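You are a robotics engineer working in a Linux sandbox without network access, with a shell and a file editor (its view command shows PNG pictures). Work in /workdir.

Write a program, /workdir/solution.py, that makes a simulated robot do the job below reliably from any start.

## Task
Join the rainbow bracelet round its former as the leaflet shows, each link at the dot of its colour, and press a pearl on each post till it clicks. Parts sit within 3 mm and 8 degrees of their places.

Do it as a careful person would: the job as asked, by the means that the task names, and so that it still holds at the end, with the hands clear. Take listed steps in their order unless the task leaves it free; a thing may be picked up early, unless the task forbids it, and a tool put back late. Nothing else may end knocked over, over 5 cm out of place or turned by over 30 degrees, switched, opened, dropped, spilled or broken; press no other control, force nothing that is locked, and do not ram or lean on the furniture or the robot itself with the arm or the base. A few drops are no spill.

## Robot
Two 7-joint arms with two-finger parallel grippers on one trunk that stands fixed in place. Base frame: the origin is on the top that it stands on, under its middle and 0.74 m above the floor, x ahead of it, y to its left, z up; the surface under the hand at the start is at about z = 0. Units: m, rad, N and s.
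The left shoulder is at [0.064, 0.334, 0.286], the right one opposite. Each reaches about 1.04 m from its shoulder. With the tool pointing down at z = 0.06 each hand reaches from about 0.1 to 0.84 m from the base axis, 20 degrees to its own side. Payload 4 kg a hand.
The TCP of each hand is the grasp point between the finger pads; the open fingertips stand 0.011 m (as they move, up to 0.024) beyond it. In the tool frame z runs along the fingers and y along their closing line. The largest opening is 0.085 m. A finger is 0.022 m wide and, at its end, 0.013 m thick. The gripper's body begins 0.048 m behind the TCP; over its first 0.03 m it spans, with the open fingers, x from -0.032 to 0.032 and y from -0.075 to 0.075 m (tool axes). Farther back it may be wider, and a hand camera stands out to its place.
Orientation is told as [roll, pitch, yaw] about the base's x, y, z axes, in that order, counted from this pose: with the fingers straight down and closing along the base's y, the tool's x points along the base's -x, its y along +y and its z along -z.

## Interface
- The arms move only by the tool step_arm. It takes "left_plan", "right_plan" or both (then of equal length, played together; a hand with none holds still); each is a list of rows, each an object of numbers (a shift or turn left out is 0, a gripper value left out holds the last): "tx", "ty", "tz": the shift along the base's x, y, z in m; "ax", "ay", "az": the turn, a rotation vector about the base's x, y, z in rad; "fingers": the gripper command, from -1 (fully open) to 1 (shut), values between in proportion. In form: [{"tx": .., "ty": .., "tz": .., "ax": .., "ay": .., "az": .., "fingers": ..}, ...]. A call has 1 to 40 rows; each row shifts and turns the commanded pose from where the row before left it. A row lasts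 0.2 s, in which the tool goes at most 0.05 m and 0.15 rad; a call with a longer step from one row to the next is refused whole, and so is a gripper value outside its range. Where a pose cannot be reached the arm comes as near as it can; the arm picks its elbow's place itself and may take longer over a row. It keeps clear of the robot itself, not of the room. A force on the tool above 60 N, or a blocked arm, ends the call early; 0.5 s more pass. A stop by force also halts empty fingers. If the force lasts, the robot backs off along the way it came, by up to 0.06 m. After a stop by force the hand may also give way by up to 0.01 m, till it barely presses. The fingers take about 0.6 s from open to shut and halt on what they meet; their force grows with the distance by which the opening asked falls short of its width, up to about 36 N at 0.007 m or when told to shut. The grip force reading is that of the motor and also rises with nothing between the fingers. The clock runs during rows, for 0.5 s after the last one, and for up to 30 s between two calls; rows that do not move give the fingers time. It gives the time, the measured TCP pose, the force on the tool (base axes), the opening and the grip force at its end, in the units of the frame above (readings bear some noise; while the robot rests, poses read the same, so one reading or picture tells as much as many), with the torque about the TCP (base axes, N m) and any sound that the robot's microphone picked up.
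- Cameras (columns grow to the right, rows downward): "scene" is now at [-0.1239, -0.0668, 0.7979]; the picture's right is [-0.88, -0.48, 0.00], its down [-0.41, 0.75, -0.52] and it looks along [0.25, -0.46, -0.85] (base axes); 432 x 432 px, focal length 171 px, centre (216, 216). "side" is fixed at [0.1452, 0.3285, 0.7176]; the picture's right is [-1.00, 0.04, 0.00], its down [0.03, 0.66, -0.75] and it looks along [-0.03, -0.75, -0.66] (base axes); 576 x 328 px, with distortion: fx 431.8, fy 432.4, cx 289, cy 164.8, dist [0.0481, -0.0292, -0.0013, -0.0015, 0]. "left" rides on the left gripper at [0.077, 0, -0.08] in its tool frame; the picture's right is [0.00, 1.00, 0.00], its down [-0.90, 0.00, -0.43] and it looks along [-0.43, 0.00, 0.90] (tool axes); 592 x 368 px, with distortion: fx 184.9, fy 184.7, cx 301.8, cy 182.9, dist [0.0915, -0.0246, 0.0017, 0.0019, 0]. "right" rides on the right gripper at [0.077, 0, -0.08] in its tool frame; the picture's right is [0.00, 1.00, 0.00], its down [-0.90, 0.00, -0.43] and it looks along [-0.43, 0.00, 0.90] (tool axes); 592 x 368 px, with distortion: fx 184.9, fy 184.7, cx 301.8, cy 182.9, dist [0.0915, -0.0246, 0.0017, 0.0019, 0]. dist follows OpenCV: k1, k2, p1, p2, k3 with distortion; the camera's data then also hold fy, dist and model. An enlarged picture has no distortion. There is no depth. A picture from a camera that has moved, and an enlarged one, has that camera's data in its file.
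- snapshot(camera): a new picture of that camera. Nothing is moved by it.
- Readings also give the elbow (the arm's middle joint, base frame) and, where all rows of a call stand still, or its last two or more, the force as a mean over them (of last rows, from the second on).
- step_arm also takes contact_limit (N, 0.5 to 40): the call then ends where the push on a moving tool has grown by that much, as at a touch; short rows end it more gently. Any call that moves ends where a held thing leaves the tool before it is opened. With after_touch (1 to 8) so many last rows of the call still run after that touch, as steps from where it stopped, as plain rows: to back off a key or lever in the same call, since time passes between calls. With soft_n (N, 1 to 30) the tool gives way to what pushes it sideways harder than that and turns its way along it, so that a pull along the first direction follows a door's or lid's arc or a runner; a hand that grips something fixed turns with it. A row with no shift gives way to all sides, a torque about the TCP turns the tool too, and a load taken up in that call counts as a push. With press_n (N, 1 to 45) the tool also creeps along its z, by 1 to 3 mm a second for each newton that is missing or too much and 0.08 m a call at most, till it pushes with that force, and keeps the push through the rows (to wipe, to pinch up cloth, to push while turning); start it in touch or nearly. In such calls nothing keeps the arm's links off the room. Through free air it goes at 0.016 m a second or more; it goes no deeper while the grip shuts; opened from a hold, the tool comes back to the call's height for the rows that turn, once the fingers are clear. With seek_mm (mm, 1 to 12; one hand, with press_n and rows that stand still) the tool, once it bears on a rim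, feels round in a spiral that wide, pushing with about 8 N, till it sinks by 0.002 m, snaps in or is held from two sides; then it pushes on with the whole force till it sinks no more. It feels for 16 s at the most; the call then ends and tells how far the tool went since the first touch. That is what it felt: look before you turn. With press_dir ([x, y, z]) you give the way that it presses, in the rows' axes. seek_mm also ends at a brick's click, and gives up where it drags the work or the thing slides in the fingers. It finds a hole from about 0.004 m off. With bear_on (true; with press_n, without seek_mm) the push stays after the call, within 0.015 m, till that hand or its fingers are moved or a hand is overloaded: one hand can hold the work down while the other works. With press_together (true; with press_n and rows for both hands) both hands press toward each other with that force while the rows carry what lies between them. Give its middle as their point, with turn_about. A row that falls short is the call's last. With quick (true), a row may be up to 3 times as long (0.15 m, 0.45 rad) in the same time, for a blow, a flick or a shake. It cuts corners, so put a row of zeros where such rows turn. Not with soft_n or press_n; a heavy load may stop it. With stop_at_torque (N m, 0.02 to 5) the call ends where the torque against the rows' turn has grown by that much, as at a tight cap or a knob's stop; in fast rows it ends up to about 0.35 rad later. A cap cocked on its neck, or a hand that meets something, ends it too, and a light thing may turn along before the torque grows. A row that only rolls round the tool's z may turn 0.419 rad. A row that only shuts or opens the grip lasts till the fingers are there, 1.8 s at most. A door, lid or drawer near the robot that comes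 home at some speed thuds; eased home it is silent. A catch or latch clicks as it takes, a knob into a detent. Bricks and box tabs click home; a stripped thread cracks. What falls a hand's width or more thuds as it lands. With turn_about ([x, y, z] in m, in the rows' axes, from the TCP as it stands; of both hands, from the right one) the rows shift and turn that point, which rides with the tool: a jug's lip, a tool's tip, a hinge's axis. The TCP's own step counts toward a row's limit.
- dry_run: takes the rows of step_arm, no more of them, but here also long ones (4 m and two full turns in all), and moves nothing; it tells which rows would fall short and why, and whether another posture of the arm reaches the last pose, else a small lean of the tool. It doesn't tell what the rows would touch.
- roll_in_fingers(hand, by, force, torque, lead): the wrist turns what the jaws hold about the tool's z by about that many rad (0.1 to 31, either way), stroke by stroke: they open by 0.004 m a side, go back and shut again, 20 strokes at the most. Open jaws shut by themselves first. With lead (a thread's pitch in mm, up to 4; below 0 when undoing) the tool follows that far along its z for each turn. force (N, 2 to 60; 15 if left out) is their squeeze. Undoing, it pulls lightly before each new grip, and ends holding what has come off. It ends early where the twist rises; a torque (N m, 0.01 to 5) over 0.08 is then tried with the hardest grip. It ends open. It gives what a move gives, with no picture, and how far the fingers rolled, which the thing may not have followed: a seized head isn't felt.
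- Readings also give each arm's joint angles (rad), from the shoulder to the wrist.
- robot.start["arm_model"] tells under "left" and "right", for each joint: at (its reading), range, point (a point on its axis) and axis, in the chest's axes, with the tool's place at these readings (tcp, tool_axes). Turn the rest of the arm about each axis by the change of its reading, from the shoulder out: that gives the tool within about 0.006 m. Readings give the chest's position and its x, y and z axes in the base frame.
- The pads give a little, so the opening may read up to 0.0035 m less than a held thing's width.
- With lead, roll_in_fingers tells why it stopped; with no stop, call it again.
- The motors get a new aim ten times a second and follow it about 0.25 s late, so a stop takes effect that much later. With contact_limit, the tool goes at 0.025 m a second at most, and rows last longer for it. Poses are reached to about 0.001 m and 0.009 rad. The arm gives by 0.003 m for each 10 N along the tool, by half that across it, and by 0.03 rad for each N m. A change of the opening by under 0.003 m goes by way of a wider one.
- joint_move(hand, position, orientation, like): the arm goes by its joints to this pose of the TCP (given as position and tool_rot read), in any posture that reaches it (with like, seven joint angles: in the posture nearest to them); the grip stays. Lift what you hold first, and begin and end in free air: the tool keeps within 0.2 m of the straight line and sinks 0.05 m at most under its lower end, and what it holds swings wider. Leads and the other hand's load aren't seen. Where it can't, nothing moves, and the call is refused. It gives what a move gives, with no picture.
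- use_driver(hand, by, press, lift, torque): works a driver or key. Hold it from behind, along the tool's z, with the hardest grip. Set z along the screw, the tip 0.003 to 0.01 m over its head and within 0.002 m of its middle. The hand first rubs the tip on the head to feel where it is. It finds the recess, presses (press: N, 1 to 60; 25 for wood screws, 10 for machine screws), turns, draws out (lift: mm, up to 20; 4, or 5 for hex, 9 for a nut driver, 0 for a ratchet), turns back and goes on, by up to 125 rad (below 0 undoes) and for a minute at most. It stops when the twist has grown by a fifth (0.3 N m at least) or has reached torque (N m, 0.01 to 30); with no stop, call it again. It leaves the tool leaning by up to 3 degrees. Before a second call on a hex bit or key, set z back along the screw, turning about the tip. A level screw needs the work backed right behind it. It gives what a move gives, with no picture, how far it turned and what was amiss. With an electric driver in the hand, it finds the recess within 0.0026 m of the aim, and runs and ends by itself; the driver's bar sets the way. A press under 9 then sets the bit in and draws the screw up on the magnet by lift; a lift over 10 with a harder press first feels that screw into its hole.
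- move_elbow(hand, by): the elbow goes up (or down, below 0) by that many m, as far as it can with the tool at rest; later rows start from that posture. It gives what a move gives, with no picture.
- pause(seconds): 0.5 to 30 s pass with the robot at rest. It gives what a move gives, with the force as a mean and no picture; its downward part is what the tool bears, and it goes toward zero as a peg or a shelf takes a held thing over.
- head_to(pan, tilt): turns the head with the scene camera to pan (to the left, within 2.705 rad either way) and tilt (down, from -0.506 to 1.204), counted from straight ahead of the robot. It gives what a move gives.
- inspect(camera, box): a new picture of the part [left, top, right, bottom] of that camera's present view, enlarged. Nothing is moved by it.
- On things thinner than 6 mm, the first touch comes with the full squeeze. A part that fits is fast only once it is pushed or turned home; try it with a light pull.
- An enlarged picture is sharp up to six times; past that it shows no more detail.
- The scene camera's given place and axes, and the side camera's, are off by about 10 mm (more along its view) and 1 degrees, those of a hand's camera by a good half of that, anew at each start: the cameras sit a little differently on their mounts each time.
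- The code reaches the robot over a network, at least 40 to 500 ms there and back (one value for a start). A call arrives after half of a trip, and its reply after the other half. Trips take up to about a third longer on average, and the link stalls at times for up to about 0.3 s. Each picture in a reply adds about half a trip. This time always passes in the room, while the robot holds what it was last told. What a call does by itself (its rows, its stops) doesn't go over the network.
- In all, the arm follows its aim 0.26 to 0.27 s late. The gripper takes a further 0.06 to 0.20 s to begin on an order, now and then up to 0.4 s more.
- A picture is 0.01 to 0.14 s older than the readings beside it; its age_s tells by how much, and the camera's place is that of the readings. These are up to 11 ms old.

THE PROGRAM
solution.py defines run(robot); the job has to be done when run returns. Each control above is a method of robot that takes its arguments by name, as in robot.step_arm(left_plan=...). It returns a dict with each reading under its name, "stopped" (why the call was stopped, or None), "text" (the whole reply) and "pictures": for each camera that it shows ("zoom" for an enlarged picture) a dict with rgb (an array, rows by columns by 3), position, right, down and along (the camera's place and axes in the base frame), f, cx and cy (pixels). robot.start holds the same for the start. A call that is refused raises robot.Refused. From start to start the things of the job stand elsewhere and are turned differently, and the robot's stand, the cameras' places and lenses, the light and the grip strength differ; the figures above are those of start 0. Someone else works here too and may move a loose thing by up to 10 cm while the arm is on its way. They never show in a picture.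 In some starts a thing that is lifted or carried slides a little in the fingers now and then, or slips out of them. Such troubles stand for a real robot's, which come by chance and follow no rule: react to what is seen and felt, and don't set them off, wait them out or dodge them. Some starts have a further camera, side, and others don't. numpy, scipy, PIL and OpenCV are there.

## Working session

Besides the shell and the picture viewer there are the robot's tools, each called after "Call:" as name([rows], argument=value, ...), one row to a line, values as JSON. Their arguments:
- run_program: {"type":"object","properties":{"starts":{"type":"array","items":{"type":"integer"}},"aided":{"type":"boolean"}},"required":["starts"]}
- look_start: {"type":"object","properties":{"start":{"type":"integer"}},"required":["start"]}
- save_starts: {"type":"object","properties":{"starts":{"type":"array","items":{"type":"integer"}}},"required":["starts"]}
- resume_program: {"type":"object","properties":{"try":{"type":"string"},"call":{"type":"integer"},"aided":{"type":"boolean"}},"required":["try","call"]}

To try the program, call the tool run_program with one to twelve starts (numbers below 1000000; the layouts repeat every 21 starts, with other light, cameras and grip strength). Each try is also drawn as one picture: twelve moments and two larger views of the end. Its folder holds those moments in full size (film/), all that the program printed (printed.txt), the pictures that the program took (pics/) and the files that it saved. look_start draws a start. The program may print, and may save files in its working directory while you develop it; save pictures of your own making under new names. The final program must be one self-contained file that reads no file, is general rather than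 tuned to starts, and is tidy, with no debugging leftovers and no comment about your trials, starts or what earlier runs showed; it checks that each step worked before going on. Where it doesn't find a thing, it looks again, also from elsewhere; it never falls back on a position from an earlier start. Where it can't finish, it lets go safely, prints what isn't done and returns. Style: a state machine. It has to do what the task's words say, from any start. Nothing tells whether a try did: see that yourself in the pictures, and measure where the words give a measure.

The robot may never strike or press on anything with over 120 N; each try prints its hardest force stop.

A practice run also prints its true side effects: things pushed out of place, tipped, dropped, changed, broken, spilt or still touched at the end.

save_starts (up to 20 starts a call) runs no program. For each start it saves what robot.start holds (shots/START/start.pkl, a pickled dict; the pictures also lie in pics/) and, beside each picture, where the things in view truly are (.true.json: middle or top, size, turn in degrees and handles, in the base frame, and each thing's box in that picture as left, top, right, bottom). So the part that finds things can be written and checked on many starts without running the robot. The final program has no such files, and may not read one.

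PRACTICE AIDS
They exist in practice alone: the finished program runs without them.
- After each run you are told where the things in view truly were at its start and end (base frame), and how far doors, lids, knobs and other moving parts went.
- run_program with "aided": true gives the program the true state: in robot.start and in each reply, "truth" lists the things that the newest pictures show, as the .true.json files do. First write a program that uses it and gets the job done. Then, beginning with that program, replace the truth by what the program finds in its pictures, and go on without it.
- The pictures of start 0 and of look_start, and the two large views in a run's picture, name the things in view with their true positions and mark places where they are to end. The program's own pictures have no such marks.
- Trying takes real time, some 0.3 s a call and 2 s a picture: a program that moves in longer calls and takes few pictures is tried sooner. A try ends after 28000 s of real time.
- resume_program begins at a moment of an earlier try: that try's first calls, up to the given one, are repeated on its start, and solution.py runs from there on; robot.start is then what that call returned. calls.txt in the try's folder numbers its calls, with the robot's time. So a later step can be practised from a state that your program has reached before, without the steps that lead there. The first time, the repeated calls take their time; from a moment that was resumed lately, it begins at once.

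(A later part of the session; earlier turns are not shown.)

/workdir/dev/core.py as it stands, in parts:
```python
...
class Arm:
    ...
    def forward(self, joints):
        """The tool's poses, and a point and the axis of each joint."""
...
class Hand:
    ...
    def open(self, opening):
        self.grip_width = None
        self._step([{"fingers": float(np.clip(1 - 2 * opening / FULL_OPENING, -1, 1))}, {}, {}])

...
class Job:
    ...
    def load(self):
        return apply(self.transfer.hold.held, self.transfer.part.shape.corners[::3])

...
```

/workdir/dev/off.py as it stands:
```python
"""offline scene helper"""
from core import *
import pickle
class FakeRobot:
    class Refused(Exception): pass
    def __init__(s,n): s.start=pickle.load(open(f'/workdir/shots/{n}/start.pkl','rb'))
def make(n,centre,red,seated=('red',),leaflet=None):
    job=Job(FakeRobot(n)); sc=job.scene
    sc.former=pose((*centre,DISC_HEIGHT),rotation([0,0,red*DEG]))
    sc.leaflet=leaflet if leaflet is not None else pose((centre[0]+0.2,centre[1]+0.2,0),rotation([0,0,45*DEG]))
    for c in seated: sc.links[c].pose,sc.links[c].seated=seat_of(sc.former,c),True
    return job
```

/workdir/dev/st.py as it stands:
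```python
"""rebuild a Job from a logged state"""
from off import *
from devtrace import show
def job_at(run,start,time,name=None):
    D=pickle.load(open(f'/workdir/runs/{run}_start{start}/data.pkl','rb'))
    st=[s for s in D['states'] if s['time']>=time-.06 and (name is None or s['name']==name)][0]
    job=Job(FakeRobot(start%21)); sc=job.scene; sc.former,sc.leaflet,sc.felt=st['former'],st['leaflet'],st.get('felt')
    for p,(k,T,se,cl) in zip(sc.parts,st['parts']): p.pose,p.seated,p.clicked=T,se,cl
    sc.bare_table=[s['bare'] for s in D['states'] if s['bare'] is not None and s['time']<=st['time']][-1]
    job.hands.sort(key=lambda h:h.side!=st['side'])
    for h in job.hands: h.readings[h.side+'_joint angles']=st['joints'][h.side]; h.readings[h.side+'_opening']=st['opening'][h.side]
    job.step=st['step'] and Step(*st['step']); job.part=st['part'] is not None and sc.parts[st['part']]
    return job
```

Call:
run_program(starts=[103,105,106,107,108,109,110,111,112,113])

```text
start 103: the program ran to its end; ended at 1819 s after 862 calls; force stops 0; side effects: none; picture: runs/041_start103/film.png
truly, at the start (base frame, m): bracelet link middle [0.158, -0.407, 0.011], turned 42.0 degrees; bracelet link middle [0.043, -0.146, 0.015], turned 22.0 degrees; bracelet link middle [0.03, -0.244, 0.011], turned -110.0 degrees; bracelet link middle [0.254, -0.357, 0.015], turned 64.0 degrees; bracelet link middle [0.231, -0.432, 0.011], turned 43.0 degrees; pearl cap middle [0.197, -0.132, 0.011], turned -46.0 degrees; pearl cap middle [0.231, -0.168, 0.011], turned -46.0 degrees; pearl cap middle [0.266, -0.204, 0.011], turned -46.0 degrees; pearl cap middle [0.3, -0.24, 0.011], turned -46.0 degrees; rainbow bracelet leaflet middle [0.44, -0.128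, 0.133], turned -39.0 degrees
truly, at the end (base frame, m): bracelet link middle [0.188, -0.277, 0.023], turned -15.0 degrees; bracelet link middle [0.165, -0.301, 0.027], turned -75.0 degrees; bracelet link middle [0.132, -0.292, 0.023], turned -135.0 degrees; bracelet link middle [0.123, -0.26, 0.027], turned 165.0 degrees; bracelet link middle [0.147, -0.236, 0.023], turned 105.0 degrees; pearl cap middle [0.181, -0.294, 0.039], turned 28.0 degrees; pearl cap middle [0.13, -0.243, 0.039], turned 28.0 degrees; pearl cap middle [0.191, -0.259, 0.039], turned 107.0 degrees; pearl cap middle [0.147, -0.303, 0.039], turned -2.0 degrees; pearl cap middle [0.165, -0.234, 0.039], turned 0.0 degrees; pearl cap middle [0.121, -0.278, 0.039], turned -2.0 degrees; starter link middle [0.18, -0.245, 0.027], turned 45.0 degrees; felt pearl pad middle [0.214, -0.15, 0.003], turned -46.0 degrees; rainbow bracelet leaflet middle [0.44, -0.128, 0.133], turned -39.0 degrees
drop ye [ 309 -313   58] carry: forced drop
drop ye [ 301 -287   57] carry: forced drop
drop pe [ 245 -222   64] carry: forced drop
drop pe [ 124 -272   65] carry: forced drop
drop pe [ 227 -311   64] carry: forced drop
The bracelet is finished.

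start 105: the program ran to its end; ended at 831 s after 410 calls; force stops 0; side effects: none; picture: runs/041_start105/film.png
truly, at the start (base frame, m): bracelet link middle [0.158, -0.429, 0.011], turned 25.0 degrees; bracelet link middle [0.068, -0.135, 0.015], turned 50.0 degrees; bracelet link middle [0.0, -0.224, 0.011], turned -110.0 degrees; bracelet link middle [0.265, -0.351, 0.015], turned 58.0 degrees; bracelet link middle [0.217, -0.409, 0.011], turned 68.0 degrees; pearl cap middle [0.194, -0.153, 0.011], turned -47.0 degrees; pearl cap middle [0.228, -0.19, 0.011], turned -47.0 degrees; pearl cap middle [0.262, -0.227, 0.011], turned -47.0 degrees; pearl cap middle [0.296, -0.264, 0.011], turned -47.0 degrees; pearl cap middle [0.33, -0.3, 0.011], turned -47.0 degrees; rainbow bracelet leaflet middle [0.358, -0.017, 0.133], turned -28.0 degrees; felt pearl pad middle [0.245, -0.209, 0.003], turned -47.0 degrees
truly, at the end (base frame, m): bracelet link middle [0.188, -0.278, 0.023], turned -15.0 degrees; bracelet link middle [0.164, -0.301, 0.027], turned -75.0 degrees; bracelet link middle [0.132, -0.293, 0.023], turned -136.0 degrees; bracelet link middle [0.123, -0.26, 0.027], turned 166.0 degrees; bracelet link middle [0.147, -0.236, 0.023], turned 104.0 degrees; pearl cap middle [0.165, -0.234, 0.039], turned -62.0 degrees; pearl cap middle [0.13, -0.243, 0.039], turned -31.0 degrees; pearl cap middle [0.121, -0.278, 0.039], turned -4.0 degrees; pearl cap middle [0.146, -0.304, 0.039], turned -151.0 degrees; pearl cap middle [0.181, -0.295, 0.039], turned -31.0 degrees; pearl cap middle [0.19, -0.26, 0.039], turned -61.0 degrees; starter link middle [0.179, -0.245, 0.027], turned 44.0 degrees; felt pearl pad middle [0.245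, -0.209, 0.003], turned -47.0 degrees; rainbow bracelet leaflet middle [0.358, -0.017, 0.133], turned -28.0 degrees
drop or [ 181 -293   69] carry: forced drop
The bracelet is finished.

start 106: the program ran to its end; ended at 1051 s after 489 calls; force stops 0; side effects: none; picture: runs/041_start106/film.png
truly, at the start (base frame, m): bracelet link middle [0.169, -0.389, 0.011], turned 9.0 degrees; bracelet link middle [0.074, -0.12, 0.015], turned 90.0 degrees; bracelet link middle [0.035, -0.235, 0.011], turned -132.0 degrees; bracelet link middle [0.251, -0.315, 0.015], turned 83.0 degrees; bracelet link middle [0.261, -0.399, 0.011], turned 50.0 degrees; pearl cap middle [0.151, -0.103, 0.011], turned -42.0 degrees; pearl cap middle [0.189, -0.136, 0.011], turned -42.0 degrees; pearl cap middle [0.226, -0.169, 0.011], turned -42.0 degrees; pearl cap middle [0.263, -0.202, 0.011], turned -42.0 degrees; pearl cap middle [0.301, -0.236, 0.011], turned -42.0 degrees; pearl cap middle [0.338, -0.269, 0.011], turned -42.0 degrees; rainbow bracelet leaflet middle [0.312, 0.043, 0.133], turned -31.0 degrees; starter link middle [0.179, -0.245, 0.027], turned 45.0 degrees
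truly, at the end (base frame, m): bracelet link middle [0.188, -0.278, 0.023], turned -15.0 degrees; bracelet link middle [0.164, -0.301, 0.027], turned -75.0 degrees; bracelet link middle [0.132, -0.293, 0.023], turned -136.0 degrees; bracelet link middle [0.123, -0.26, 0.027], turned 165.0 degrees; bracelet link middle [0.147, -0.236, 0.023], turned 104.0 degrees; pearl cap middle [0.165, -0.234, 0.039], turned -56.0 degrees; pearl cap middle [0.13, -0.243, 0.039], turned -26.0 degrees; pearl cap middle [0.121, -0.278, 0.039], turned 5.0 degrees; pearl cap middle [0.146, -0.304, 0.039], turned -26.0 degrees; pearl cap middle [0.181, -0.294, 0.039], turned -25.0 degrees; pearl cap middle [0.19, -0.26, 0.039], turned -56.0 degrees; starter link middle [0.179, -0.245, 0.027], turned 45.0 degrees; felt pearl pad middle [0.245, -0.186, 0.003], turned -42.0 degrees; rainbow bracelet leaflet middle [0.312, 0.043, 0.133], turned -31.0 degrees
drop pu [ 246 -377   63] carry: forced drop
drop pu [ 267 -331  101] carry: forced drop
The bracelet is finished.

start 107: the program ran to its end; ended at 842 s after 427 calls; force stops 0; side effects: none; picture: runs/041_start107/film.png
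truly, at the start (base frame, m): bracelet link middle [0.223, -0.39, 0.011], turned 15.0 degrees; bracelet link middle [0.014, -0.135, 0.015], turned 44.0 degrees; bracelet link middle [0.042, -0.094, 0.011], turned -135.0 degrees; bracelet link middle [0.301, -0.371, 0.015], turned 55.0 degrees; bracelet link middle [0.417, -0.41, 0.011], turned 50.0 degrees; pearl cap middle [0.112, -0.084, 0.011], turned -37.0 degrees; pearl cap middle [0.152, -0.114, 0.011], turned -37.0 degrees; pearl cap middle [0.192, -0.144, 0.011], turned -37.0 degrees; pearl cap middle [0.232, -0.174, 0.011], turned -37.0 degrees; pearl cap middle [0.272, -0.204, 0.011], turned -37.0 degrees; pearl cap middle [0.312, -0.234, 0.011], turned -37.0 degrees; rainbow bracelet leaflet middle [0.408, -0.038, 0.133], turned -56.0 degrees
truly, at the end (base frame, m): bracelet link middle [0.188, -0.277, 0.023], turned -15.0 degrees; bracelet link middle [0.164, -0.301, 0.027], turned -75.0 degrees; bracelet link middle [0.132, -0.292, 0.023], turned -136.0 degrees; bracelet link middle [0.123, -0.26, 0.027], turned 165.0 degrees; bracelet link middle [0.147, -0.236, 0.023], turned 105.0 degrees; pearl cap middle [0.19, -0.259, 0.039], turned -40.0 degrees; pearl cap middle [0.121, -0.278, 0.039], turned 37.0 degrees; pearl cap middle [0.13, -0.243, 0.039], turned 24.0 degrees; pearl cap middle [0.146, -0.303, 0.039], turned 4.0 degrees; pearl cap middle [0.181, -0.294, 0.039], turned 6.0 degrees; pearl cap middle [0.165, -0.234, 0.039], turned 37.0 degrees; starter link middle [0.179, -0.245, 0.027], turned 45.0 degrees; felt pearl pad middle [0.212, -0.159, 0.003], turned -37.0 degrees; rainbow bracelet leaflet middle [0.408, -0.038, 0.133], turned -56.0 degrees
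drop ye [ 315 -297   60] carry: forced drop
drop pe [119 -96  57] carry: forced drop
The bracelet is finished.

start 108: the program ran to its end; ended at 1832 s after 752 calls; force stops 0; side effects: none; picture: runs/041_start108/film.png
truly, at the start (base frame, m): bracelet link middle [0.212, -0.408, 0.011], turned 15.0 degrees; bracelet link middle [0.119, -0.146, 0.015], turned 66.0 degrees; bracelet link middle [0.043, -0.14, 0.011], turned -118.0 degrees; bracelet link middle [0.306, -0.4, 0.015], turned 73.0 degrees; bracelet link middle [0.251, -0.506, 0.011], turned 85.0 degrees; pearl cap middle [0.14, -0.048, 0.011], turned -49.0 degrees; pearl cap middle [0.173, -0.085, 0.011], turned -49.0 degrees; pearl cap middle [0.206, -0.123, 0.011], turned -49.0 degrees; pearl cap middle [0.239, -0.16, 0.011], turned -49.0 degrees; pearl cap middle [0.272, -0.198, 0.011], turned -49.0 degrees; pearl cap middle [0.305, -0.235, 0.011], turned -49.0 degrees; rainbow bracelet leaflet middle [0.428, -0.115, 0.133], turned -42.0 degrees
truly, at the end (base frame, m): bracelet link middle [0.188, -0.278, 0.023], turned -15.0 degrees; bracelet link middle [0.164, -0.301, 0.027], turned -75.0 degrees; bracelet link middle [0.132, -0.293, 0.023], turned -135.0 degrees; bracelet link middle [0.123, -0.26, 0.027], turned 165.0 degrees; bracelet link middle [0.147, -0.236, 0.023], turned 105.0 degrees; pearl cap middle [0.19, -0.26, 0.039], turned -99.0 degrees; pearl cap middle [0.165, -0.234, 0.039], turned 56.0 degrees; pearl cap middle [0.13, -0.244, 0.039], turned 57.0 degrees; pearl cap middle [0.121, -0.278, 0.039], turned 25.0 degrees; pearl cap middle [0.146, -0.304, 0.039], turned -5.0 degrees; pearl cap middle [0.181, -0.294, 0.039], turned -64.0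 degrees; starter link middle [0.18, -0.245, 0.027], turned 44.0 degrees; felt pearl pad middle [0.223, -0.142, 0.003], turned -49.0 degrees; rainbow bracelet leaflet middle [0.428, -0.115, 0.133], turned -42.0 degrees
drop bl [ 144 -264   69] carry: forced drop
drop gr [ 100 -168   64] carry: forced drop
drop gr [ 123 -268   69] carry: forced drop
drop pu [ 237 -428   61] carry: forced drop
drop pe [ 184 -232   65] carry: forced drop
The bracelet is finished.

start 109: the program ran to its end; ended at 1341 s after 694 calls; force stops 0; side effects: none; picture: runs/041_start109/film.png
truly, at the start (base frame, m): bracelet link middle [0.186, -0.41, 0.011], turned 17.0 degrees; bracelet link middle [0.1, -0.077, 0.015], turned 50.0 degrees; bracelet link middle [0.038, -0.086, 0.011], turned -148.0 degrees; bracelet link middle [0.237, -0.349, 0.015], turned 85.0 degrees; bracelet link middle [0.273, -0.482, 0.011], turned 57.0 degrees; pearl cap middle [0.201, -0.157, 0.011], turned -49.0 degrees; pearl cap middle [0.233, -0.195, 0.011], turned -49.0 degrees; pearl cap middle [0.266, -0.232, 0.011], turned -49.0 degrees; pearl cap middle [0.299, -0.27, 0.011], turned -49.0 degrees; pearl cap middle [0.331, -0.308, 0.011], turned -49.0 degrees; pearl cap middle [0.364, -0.346, 0.011], turned -49.0 degrees; rainbow bracelet leaflet middle [0.328, 0.002, 0.133], turned -51.0 degrees; felt pearl pad middle [0.282, -0.251, 0.003], turned -49.0 degrees
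truly, at the end (base frame, m): bracelet link middle [0.188, -0.278, 0.023], turned -14.0 degrees; bracelet link middle [0.165, -0.301, 0.027], turned -75.0 degrees; bracelet link middle [0.132, -0.292, 0.023], turned -135.0 degrees; bracelet link middle [0.123, -0.26, 0.027], turned 165.0 degrees; bracelet link middle [0.147, -0.237, 0.023], turned 105.0 degrees; pearl cap middle [0.13, -0.244, 0.039], turned -5.0 degrees; pearl cap middle [0.121, -0.278, 0.039], turned 25.0 degrees; pearl cap middle [0.147, -0.303, 0.039], turned -155.0 degrees; pearl cap middle [0.181, -0.294, 0.039], turned -64.0 degrees; pearl cap middle [0.19, -0.26, 0.039], turned -162.0 degrees; pearl cap middle [0.165, -0.234, 0.039], turned -81.0 degrees; starter link middle [0.179, -0.245, 0.027], turned 45.0 degrees; felt pearl pad middle [0.282, -0.251, 0.003], turned -49.0 degrees; rainbow bracelet leaflet middle [0.328, 0.002, 0.133], turned -51.0 degrees
drop ye [ 165 -280   71] carry: forced drop
drop pe [ 261 -280   65] carry: forced drop
drop pe [ 315 -325   55] carry: forced drop
drop pe [ 105 -104   59] carry: forced drop
drop pe [176 -89  59] carry: forced drop
The bracelet is finished.

start 110: the program ran to its end; ended at 1412 s after 699 calls; force stops 0; side effects: none; picture: runs/041_start110/film.png
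truly, at the start (base frame, m): bracelet link middle [0.159, -0.392, 0.011], turned 13.0 degrees; bracelet link middle [0.015, -0.136, 0.015], turned 51.0 degrees; bracelet link middle [0.02, -0.219, 0.011], turned -134.0 degrees; bracelet link middle [0.334, -0.333, 0.015], turned 73.0 degrees; bracelet link middle [0.306, -0.415, 0.011], turned 87.0 degrees; pearl cap middle [0.204, -0.115, 0.011], turned -39.0 degrees; pearl cap middle [0.243, -0.147, 0.011], turned -39.0 degrees; pearl cap middle [0.282, -0.178, 0.011], turned -39.0 degrees; pearl cap middle [0.321, -0.21, 0.011], turned -39.0 degrees; pearl cap middle [0.359, -0.241, 0.011], turned -39.0 degrees; pearl cap middle [0.398, -0.273, 0.011], turned -39.0 degrees; rainbow bracelet leaflet middle [0.324, 0.041, 0.133], turned -41.0 degrees; felt pearl pad middle [0.301, -0.194, 0.003], turned -39.0 degrees
truly, at the end (base frame, m): bracelet link middle [0.188, -0.278, 0.023], turned -15.0 degrees; bracelet link middle [0.164, -0.301, 0.027], turned -75.0 degrees; bracelet link middle [0.132, -0.293, 0.023], turned -135.0 degrees; bracelet link middle [0.123, -0.26, 0.027], turned 165.0 degrees; bracelet link middle [0.147, -0.236, 0.023], turned 105.0 degrees; pearl cap middle [0.19, -0.26, 0.039], turned 147.0 degrees; pearl cap middle [0.146, -0.304, 0.039], turned -23.0 degrees; pearl cap middle [0.121, -0.278, 0.039], turned 7.0 degrees; pearl cap middle [0.13, -0.243, 0.039], turned -23.0 degrees; pearl cap middle [0.181, -0.295, 0.039], turned -81.0 degrees; pearl cap middle [0.165, -0.234, 0.039], turned -115.0 degrees; starter link middle [0.179, -0.245, 0.027], turned 45.0 degrees; felt pearl pad middle [0.301, -0.194, 0.003], turned -39.0 degrees; rainbow bracelet leaflet middle [0.324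, 0.041, 0.133], turned -41.0 degrees
drop or [ 230 -337   78] carry: forced drop
approach: there is no free way
drop gr [ 151 -281   72] carry: forced drop
drop pe [ 153 -215   66] carry: forced drop
drop pe [  77 -180   59] carry: forced drop
The bracelet is finished.

start 111: the program ran to its end; ended at 1778 s after 839 calls; force stops 0; side effects: none; picture: runs/041_start111/film.png
truly, at the start (base frame, m): bracelet link middle [0.314, -0.389, 0.011], turned 18.0 degrees; bracelet link middle [0.103, -0.157, 0.015], turned 50.0 degrees; bracelet link middle [0.039, -0.215, 0.011], turned -91.0 degrees; bracelet link middle [0.264, -0.3, 0.015], turned 33.0 degrees; bracelet link middle [0.221, -0.368, 0.011], turned 85.0 degrees; pearl cap middle [0.157, -0.083, 0.011], turned -50.0 degrees; pearl cap middle [0.189, -0.122, 0.011], turned -50.0 degrees; pearl cap middle [0.221, -0.16, 0.011], turned -50.0 degrees; pearl cap middle [0.253, -0.198, 0.011], turned -50.0 degrees; pearl cap middle [0.286, -0.236, 0.011], turned -50.0 degrees; pearl cap middle [0.318, -0.274, 0.011], turned -50.0 degrees; rainbow bracelet leaflet middle [0.319, 0.021, 0.133], turned -54.0 degrees; felt pearl pad middle [0.237, -0.179, 0.003], turned -50.0 degrees; starter link middle [0.179, -0.245, 0.027], turned 45.0 degrees
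truly, at the end (base frame, m): bracelet link middle [0.188, -0.278, 0.023], turned -15.0 degrees; bracelet link middle [0.164, -0.301, 0.027], turned -76.0 degrees; bracelet link middle [0.132, -0.293, 0.023], turned -135.0 degrees; bracelet link middle [0.123, -0.26, 0.027], turned 165.0 degrees; bracelet link middle [0.147, -0.236, 0.023], turned 106.0 degrees; pearl cap middle [0.13, -0.243, 0.039], turned -5.0 degrees; pearl cap middle [0.165, -0.234, 0.039], turned 24.0 degrees; pearl cap middle [0.146, -0.304, 0.039], turned -6.0 degrees; pearl cap middle [0.121, -0.278, 0.039], turned -122.0 degrees; pearl cap middle [0.19, -0.26, 0.039], turned -46.0 degrees; pearl cap middle [0.181, -0.295, 0.039], turned -96.0 degrees; starter link middle [0.179, -0.245, 0.027], turned 45.0 degrees; felt pearl pad middle [0.237, -0.179, 0.003], turned -50.0 degrees; rainbow bracelet leaflet middle [0.319, 0.021, 0.133], turned -54.0 degrees
drop pe [ 151 -304   65] carry: forced drop
drop pe [ 154 -193   64] carry: forced drop
drop pe [ 308 -352   59] carry: forced drop
drop pe [ 200 -263   65] carry: forced drop
carry: the part has slipped from its grip
The bracelet is finished.

start 112: the program ran to its end; ended at 2473 s after 1042 calls; force stops 0; side effects: lb orange on the floor; picture: runs/041_start112/film.png
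truly, at the start (base frame, m): bracelet link middle [0.185, -0.427, 0.011], turned 55.0 degrees; bracelet link middle [0.085, -0.111, 0.015], turned 73.0 degrees; bracelet link middle [0.032, -0.195, 0.011], turned -141.0 degrees; bracelet link middle [0.252, -0.339, 0.015], turned 79.0 degrees; bracelet link middle [0.315, -0.373, 0.011], turned 65.0 degrees; pearl cap middle [0.216, -0.143, 0.011], turned -46.0 degrees; pearl cap middle [0.25, -0.179, 0.011], turned -46.0 degrees; pearl cap middle [0.285, -0.215, 0.011], turned -46.0 degrees; pearl cap middle [0.32, -0.251, 0.011], turned -46.0 degrees; pearl cap middle [0.354, -0.287, 0.011], turned -46.0 degrees; pearl cap middle [0.389, -0.323, 0.011], turned -46.0 degrees; rainbow bracelet leaflet middle [0.38, -0.023, 0.133], turned -44.0 degrees; felt pearl pad middle [0.302, -0.233, 0.003], turned -46.0 degrees; starter link middle [0.179, -0.245, 0.027], turned 45.0 degrees
truly, at the end (base frame, m): bracelet link middle [0.279, -0.139, -0.732], turned 8.0 degrees; bracelet link middle [0.165, -0.301, 0.027], turned -75.0 degrees; bracelet link middle [0.032, -0.195, 0.011], turned -141.0 degrees; bracelet link middle [0.123, -0.26, 0.027], turned 165.0 degrees; bracelet link middle [0.315, -0.373, 0.011], turned 65.0 degrees; pearl cap middle [0.216, -0.143, 0.011], turned -46.0 degrees; pearl cap middle [0.25, -0.179, 0.011], turned -46.0 degrees; pearl cap middle [0.285, -0.215, 0.011], turned -46.0 degrees; pearl cap middle [0.32, -0.251, 0.011], turned -46.0 degrees; pearl cap middle [0.354, -0.287, 0.011], turned -46.0 degrees; pearl cap middle [0.389, -0.323, 0.011], turned -46.0 degrees; starter link middle [0.179, -0.245, 0.027], turned 45.0 degrees; felt pearl pad middle [0.302, -0.233,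 0.003], turned -46.0 degrees; rainbow bracelet leaflet middle [0.38, -0.023, 0.133], turned -44.0 degrees
drop ye [  96 -117   61] carry: forced drop
drop ye [ 164 -301   69] carry: forced drop
drop ye [ 167 -391   59] carry: forced drop
carry: the part has slipped from its grip
drop ye [ 171 -304   69] carry: forced drop
carry: the part has slipped from its grip
Not done: orange link, green link, purple link, pearl 5, pearl 4, pearl 6, pearl 3, pearl 1, pearl 2

start 113: the program ran to its end; ended at 1087 s after 563 calls; force stops 0; side effects: none; picture: runs/041_start113/film.png
truly, at the start (base frame, m): bracelet link middle [0.457, 0.209, 0.011], turned 178.0 degrees; bracelet link middle [0.315, -0.125, 0.015], turned -179.0 degrees; bracelet link middle [0.401, -0.164, 0.011], turned 24.0 degrees; bracelet link middle [0.406, 0.191, 0.015], turned -137.0 degrees; bracelet link middle [0.423, 0.285, 0.011], turned -145.0 degrees; pearl cap middle [0.317, -0.038, 0.011], turned 91.0 degrees; pearl cap middle [0.316, 0.012, 0.011], turned 91.0 degrees; pearl cap middle [0.315, 0.062, 0.011], turned 91.0 degrees; pearl cap middle [0.314, 0.112, 0.011], turned 91.0 degrees; pearl cap middle [0.313, 0.162, 0.011], turned 91.0 degrees; pearl cap middle [0.312, 0.212, 0.011], turned 91.0 degrees; starter link middle [0.396, 0.05, 0.027], turned -180.0 degrees; rainbow bracelet leaflet middle [0.169, -0.023, 0.133], turned 89.0 degrees; felt pearl pad middle [0.315, 0.087, 0.003], turned 91.0 degrees
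truly, at the end (base frame, m): bracelet link middle [0.414, 0.079, 0.023], turned 120.0 degrees; bracelet link middle [0.447, 0.079, 0.027], turned 60.0 degrees; bracelet link middle [0.464, 0.05, 0.023], turned -1.0 degrees; bracelet link middle [0.447, 0.021, 0.027], turned -60.0 degrees; bracelet link middle [0.414, 0.021, 0.023], turned -121.0 degrees; pearl cap middle [0.43, 0.014, 0.039], turned 90.0 degrees; pearl cap middle [0.399, 0.032, 0.039], turned 32.0 degrees; pearl cap middle [0.399, 0.068, 0.039], turned 92.0 degrees; pearl cap middle [0.43, 0.086, 0.039], turned 109.0 degrees; pearl cap middle [0.461, 0.068, 0.039], turned 32.0 degrees; pearl cap middle [0.461, 0.032, 0.039], turned 31.0 degrees; starter link middle [0.397, 0.05, 0.027], turned -180.0 degrees; rainbow bracelet leaflet middle [0.169, -0.023, 0.133], turned 89.0 degrees; felt pearl pad middle [0.315, 0.087, 0.003], turned 91.0 degrees; sealed paste pot middle [0.0, 0.55, 0.042], turned 90.0 degrees; masking tape roll middle [-0.02, 0.45, 0.012], turned 90.0 degrees
drop pu [427  91  70] carry: forced drop
pick: the fingers did not close on the purple part as planned
drop pu [520 120  72] carry: forced drop
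drop pu [465  57  70] carry: forced drop
drop pe [320  63  66] carry: forced drop
drop pe [423  92  65] carry: forced drop
The bracelet is finished.
```

```bash
cd /workdir; grep -c BUG runs/041_*/log.txt | grep -v ":0"; n=$(grep -n "slipped" runs/041_start112/log.txt | tail -1 | cut -d: -f1); sed -n "$((n-14)),$((n+3))p" runs/041_start112/log.txt | cut -c1-200; grep -B3 -A8 "no free way" runs/041_start110/log.txt | cut -c1-160; cd dev; cat > t67.py <<'E'
from st import *
import sys
D=pickle.load(open('/workdir/runs/041_start112/data.pkl','rb'))
st=[s for s in D['states'] if s['name']=='carry'][-1]; job=job_at('041',112,st['time'],'carry'); h=job.hand
for t0,t1,q0,like,q1 in D['moves']:
    if st['time']-.1<=t0<st['time']+12: print(round(t0,1),*[np.round(h.arm.forward(np.array([q]))[0][0][:3,3]*1e3) for q in (q0,(q0+like)/2,like,q1)])
E
python3 t67.py
```

```text
1188.8 c553 SET_DOWN r yellow link
1194.2 c554   feel 4.0 reached False off [ 0.2 -0.   3.4] [-0.   0.3  0.2] F [-0.2 -0.3  0.1] open 13.1
1194.2 c554 RELEASE r yellow link
1198.0 c556 INSPECT r yellow link
1199.0 c558   ring re? 0.2/-0.0 ye 0.6/0.1 bl 0.6/-0.2 [175] 0.00 0.88 0.78 0.3s
1199.0 c558 CHOOSE r yellow link
1199.0 c558   plan right seat w48 tilt 0 lean -60 drop 12 cost 2.91 0.4s
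1199.0 c558 APPROACH r orange link
1206.0 c563   again (184.7 -431.9 0.9 | -0.0 0.4 65.1) was (184.3 -432.3 0.6 | 0.1 0.2 64.9) v176 [0.81]
1206.0 c563 PICK r orange link
1209.0 c564   feel 4.0 reached True off [-0.1  1.6  0.2] [0.1 0.  0.2] F [-0.2 -1.  -0.4] open 56.3
1210.4 c565   gripped 48.0
1212.6 c566 CARRY r orange link
1214.5 c568     < joint_move stopped: stopped (right hand): the held thing left the tool; the commanded pose is now the measured one heard: thud, thud
1216.5 c568   !! Hindered the part has slipped from its grip
1216.5 c568 RECOVER r orange link
1218.8 c570 INSPECT_CLOSELY r orange link
1227.5 c577   ring re 0.3/-0.3 ye 0.1/0.1 bl 0.1/-0.1 [177, 178] 0.81 0.83 0.71 0.6s
 439.7 c220 CHOOSE l green link
 439.7 c220   plan left STAGE (276.0 -268.1 0.8 | 0.0 0.0 -150.0) w14 tilt 0 lean -60 drop 0 cost 9.52 2.1s
 439.7 c220 APPROACH l green link
 445.3 c221   !! Hindered there is no free way
 445.3 c221 RECOVER l green link
 450.8 c223 INSPECT_CLOSELY l green link
 467.8 c232   ring re 0.8/0.2 or 0.8/0.0 ye 0.7/-0.2 bl 0.7/-0.2 [70, 71] 0.75 0.83 0.73 0.80 0.8s
 467.8 c232 CHOOSE l green link
 467.8 c232 SEARCH l green link
 474.3 c237   identify green (-27.8 -259.9 0.8 | -0.1 0.2 -133.0) True v73 [0.87 0.87] []
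 474.3 c238   identify purple (305.7 -416.5 0.6 | 0.2 0.0 87.0) True v74 [0.81 0.81] []
 474.3 c239   identify pearl (282.4 -177.4 5.8 | 0.0 -0.1 0.0) True v75 [0.97] []
1212.6 [ 188. -422.   79.] [ 188. -406.   84.] [ 190. -386.   92.] [ 190. -386.   91.]
1214.5 [ 190. -386.   91.] [ 165. -335.   91.] [ 196. -279.   90.] [ 177. -299.   90.]
1220.5 [ 177. -299.   89.] [ 205. -285.   92.] [ 235. -269.   99.] [ 234. -269.   99.]
1223.2 [ 234. -268.   99.] [ 222. -318.   81.] [ 204. -352.   69.] [ 204. -352.   68.]
```

View /workdir/runs/041_start112/film.png

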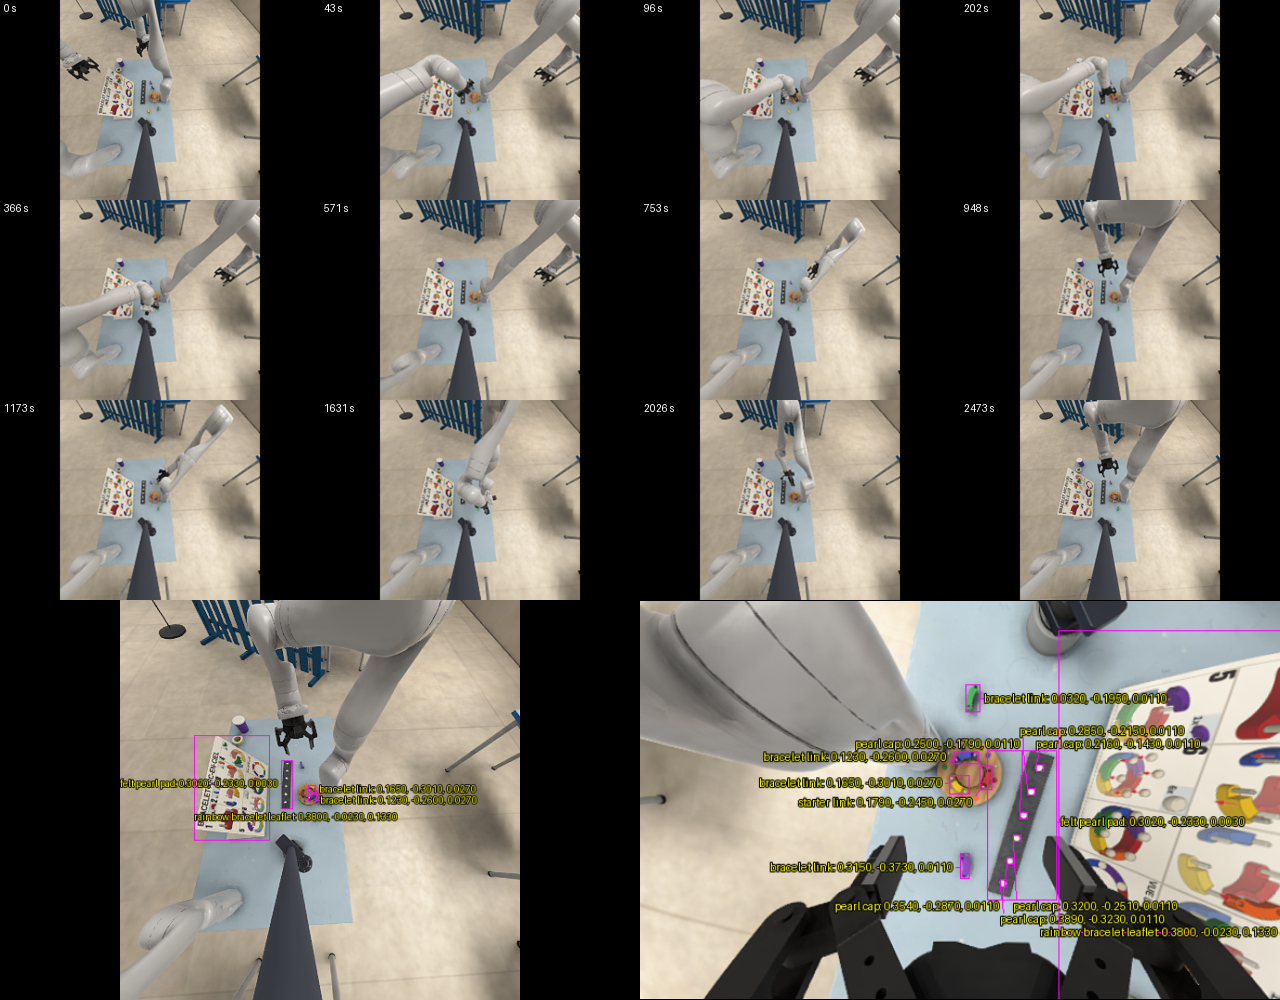

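```bash
cd /workdir && cat solution.py && cat dev/build.py && wc -l dev/src/*.py
```

```text
import sys; sys.path.insert(0,'/workdir/dev')
import ex6
def run(robot): ex6.run(robot)
import glob,sys
src=''.join(open(f).read() for f in sorted(glob.glob('/workdir/dev/src/*.py')))
open('/workdir/dev/core.py','w').write(src)
if 'final' in sys.argv: open('/workdir/solution.py','w').write(src)
   304 dev/src/10_base.py
   261 dev/src/20_vision.py
   180 dev/src/22_finding.py
    69 dev/src/25_arm.py
   230 dev/src/30_hand.py
   183 dev/src/40_scene.py
   375 dev/src/50_planner.py
   218 dev/src/55_lookout.py
   435 dev/src/60_job.py
  2255 total
```

```bash
cd /workdir && python3 dev/build.py final && cp solution.py dev/hist/solution_042.py && python3 -m pyflakes solution.py 2>&1 | head; awk 'length>120' solution.py | wc -l; awk '{ if (length>m) m=length } END {print m}' solution.py; grep -n -i -E "run [0-9]|start [0-9]|layout|trial|debug|todo|xxx|open\(|pickle|truth|earlier|practice" solution.py | head -30; grep -n "print(" solution.py
```

```text
python3.13: No module named pyflakes
86
144
1017:    def open(self, opening):
1022:        self.open(0.0)
1539:        """A way to where the camera sees a target of that radius at a slant, turned unlike earlier poses; or None."""
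1828:TRIALS = np.array([(0, 0), (0, 0), (1, 0), (-1, 0), (0, 0.9), (0, -0.9), (2.3, 0), (-2.3, 0)]) * MM
1846:        self.attempts, self.troubles, self.trial = Counter(), 0, 0
1918:        hand.open(opening)
1970:        earlier, scene.former, self.bracelet_views = scene.former, self.formers[hand], []
1971:        if earlier is None:
1976:            part.pose = scene.former @ inverse(earlier) @ part.pose
2049:                self.risked, self.trial = None, 0
2052:            hand.open(hold.grip.width + PLAY)
2081:        self.trial += 1
2082:        if self.trial < len(TRIALS) and any(self.redirect(goals()) for goals in choices):
2089:        aside = TRIALS[self.trial] @ polar(1.0, bearing(hand.aim[:3, 1]) + np.array([90, 0]) * DEG)
2103:        self.trial += 1
2104:        return self.align if self.trial < len(TRIALS) else self.let_go
2108:        hand.open(hold.grip.width + PLAY)
2230:        hand.open(hand.opening + PLAY)
2240:                hand.open(hand.opening + PLAY)
1854:                print(f"{state.__name__}: {trouble}")
1858:        print("Not done: " + ", ".join(left) if left else "The bracelet is finished.")
2196:            print(f"the {part.kind} part isn't in its seat")
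```

```bash
cd /workdir && cat > dev/unused.py <<'E'
import ast,re,sys
src=open('/workdir/solution.py').read()
t=ast.parse(src)
names={}
for n in ast.walk(t):
    if isinstance(n,ast.Name): names.setdefault(n.id,[]).append(type(n.ctx).__name__)
    elif isinstance(n,ast.Attribute): names.setdefault(n.attr,[]).append(type(n.ctx).__name__)
# defs
for n in ast.walk(t):
    if isinstance(n,(ast.FunctionDef,ast.ClassDef)):
        if 'Load' not in names.get(n.name,[]) and not n.name.startswith('__'): print('def unused',n.name,n.lineno)
    if isinstance(n,(ast.Import,ast.ImportFrom)):
        for a in n.names:
            k=(a.asname or a.name).split('.')[0]
            if 'Load' not in names.get(k,[]): print('import unused',k)
for k,v in names.items():
    if 'Load' not in v and k!='_': print('never loaded',k)
# locals
for f in ast.walk(t):
    if isinstance(f,ast.FunctionDef):
        st=set();ld=set()
        for n in ast.walk(f):
            if isinstance(n,ast.Name): (ld if isinstance(n.ctx,ast.Load) else st).add(n.id)
        for a in f.args.args:
            if a.arg not in ld and a.arg!='self': print('arg unused',f.name,a.arg)
        for k in st-ld-{'_'}: print('local unused',f.name,k)
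E
python3 dev/unused.py
```

```text
(no output)
```

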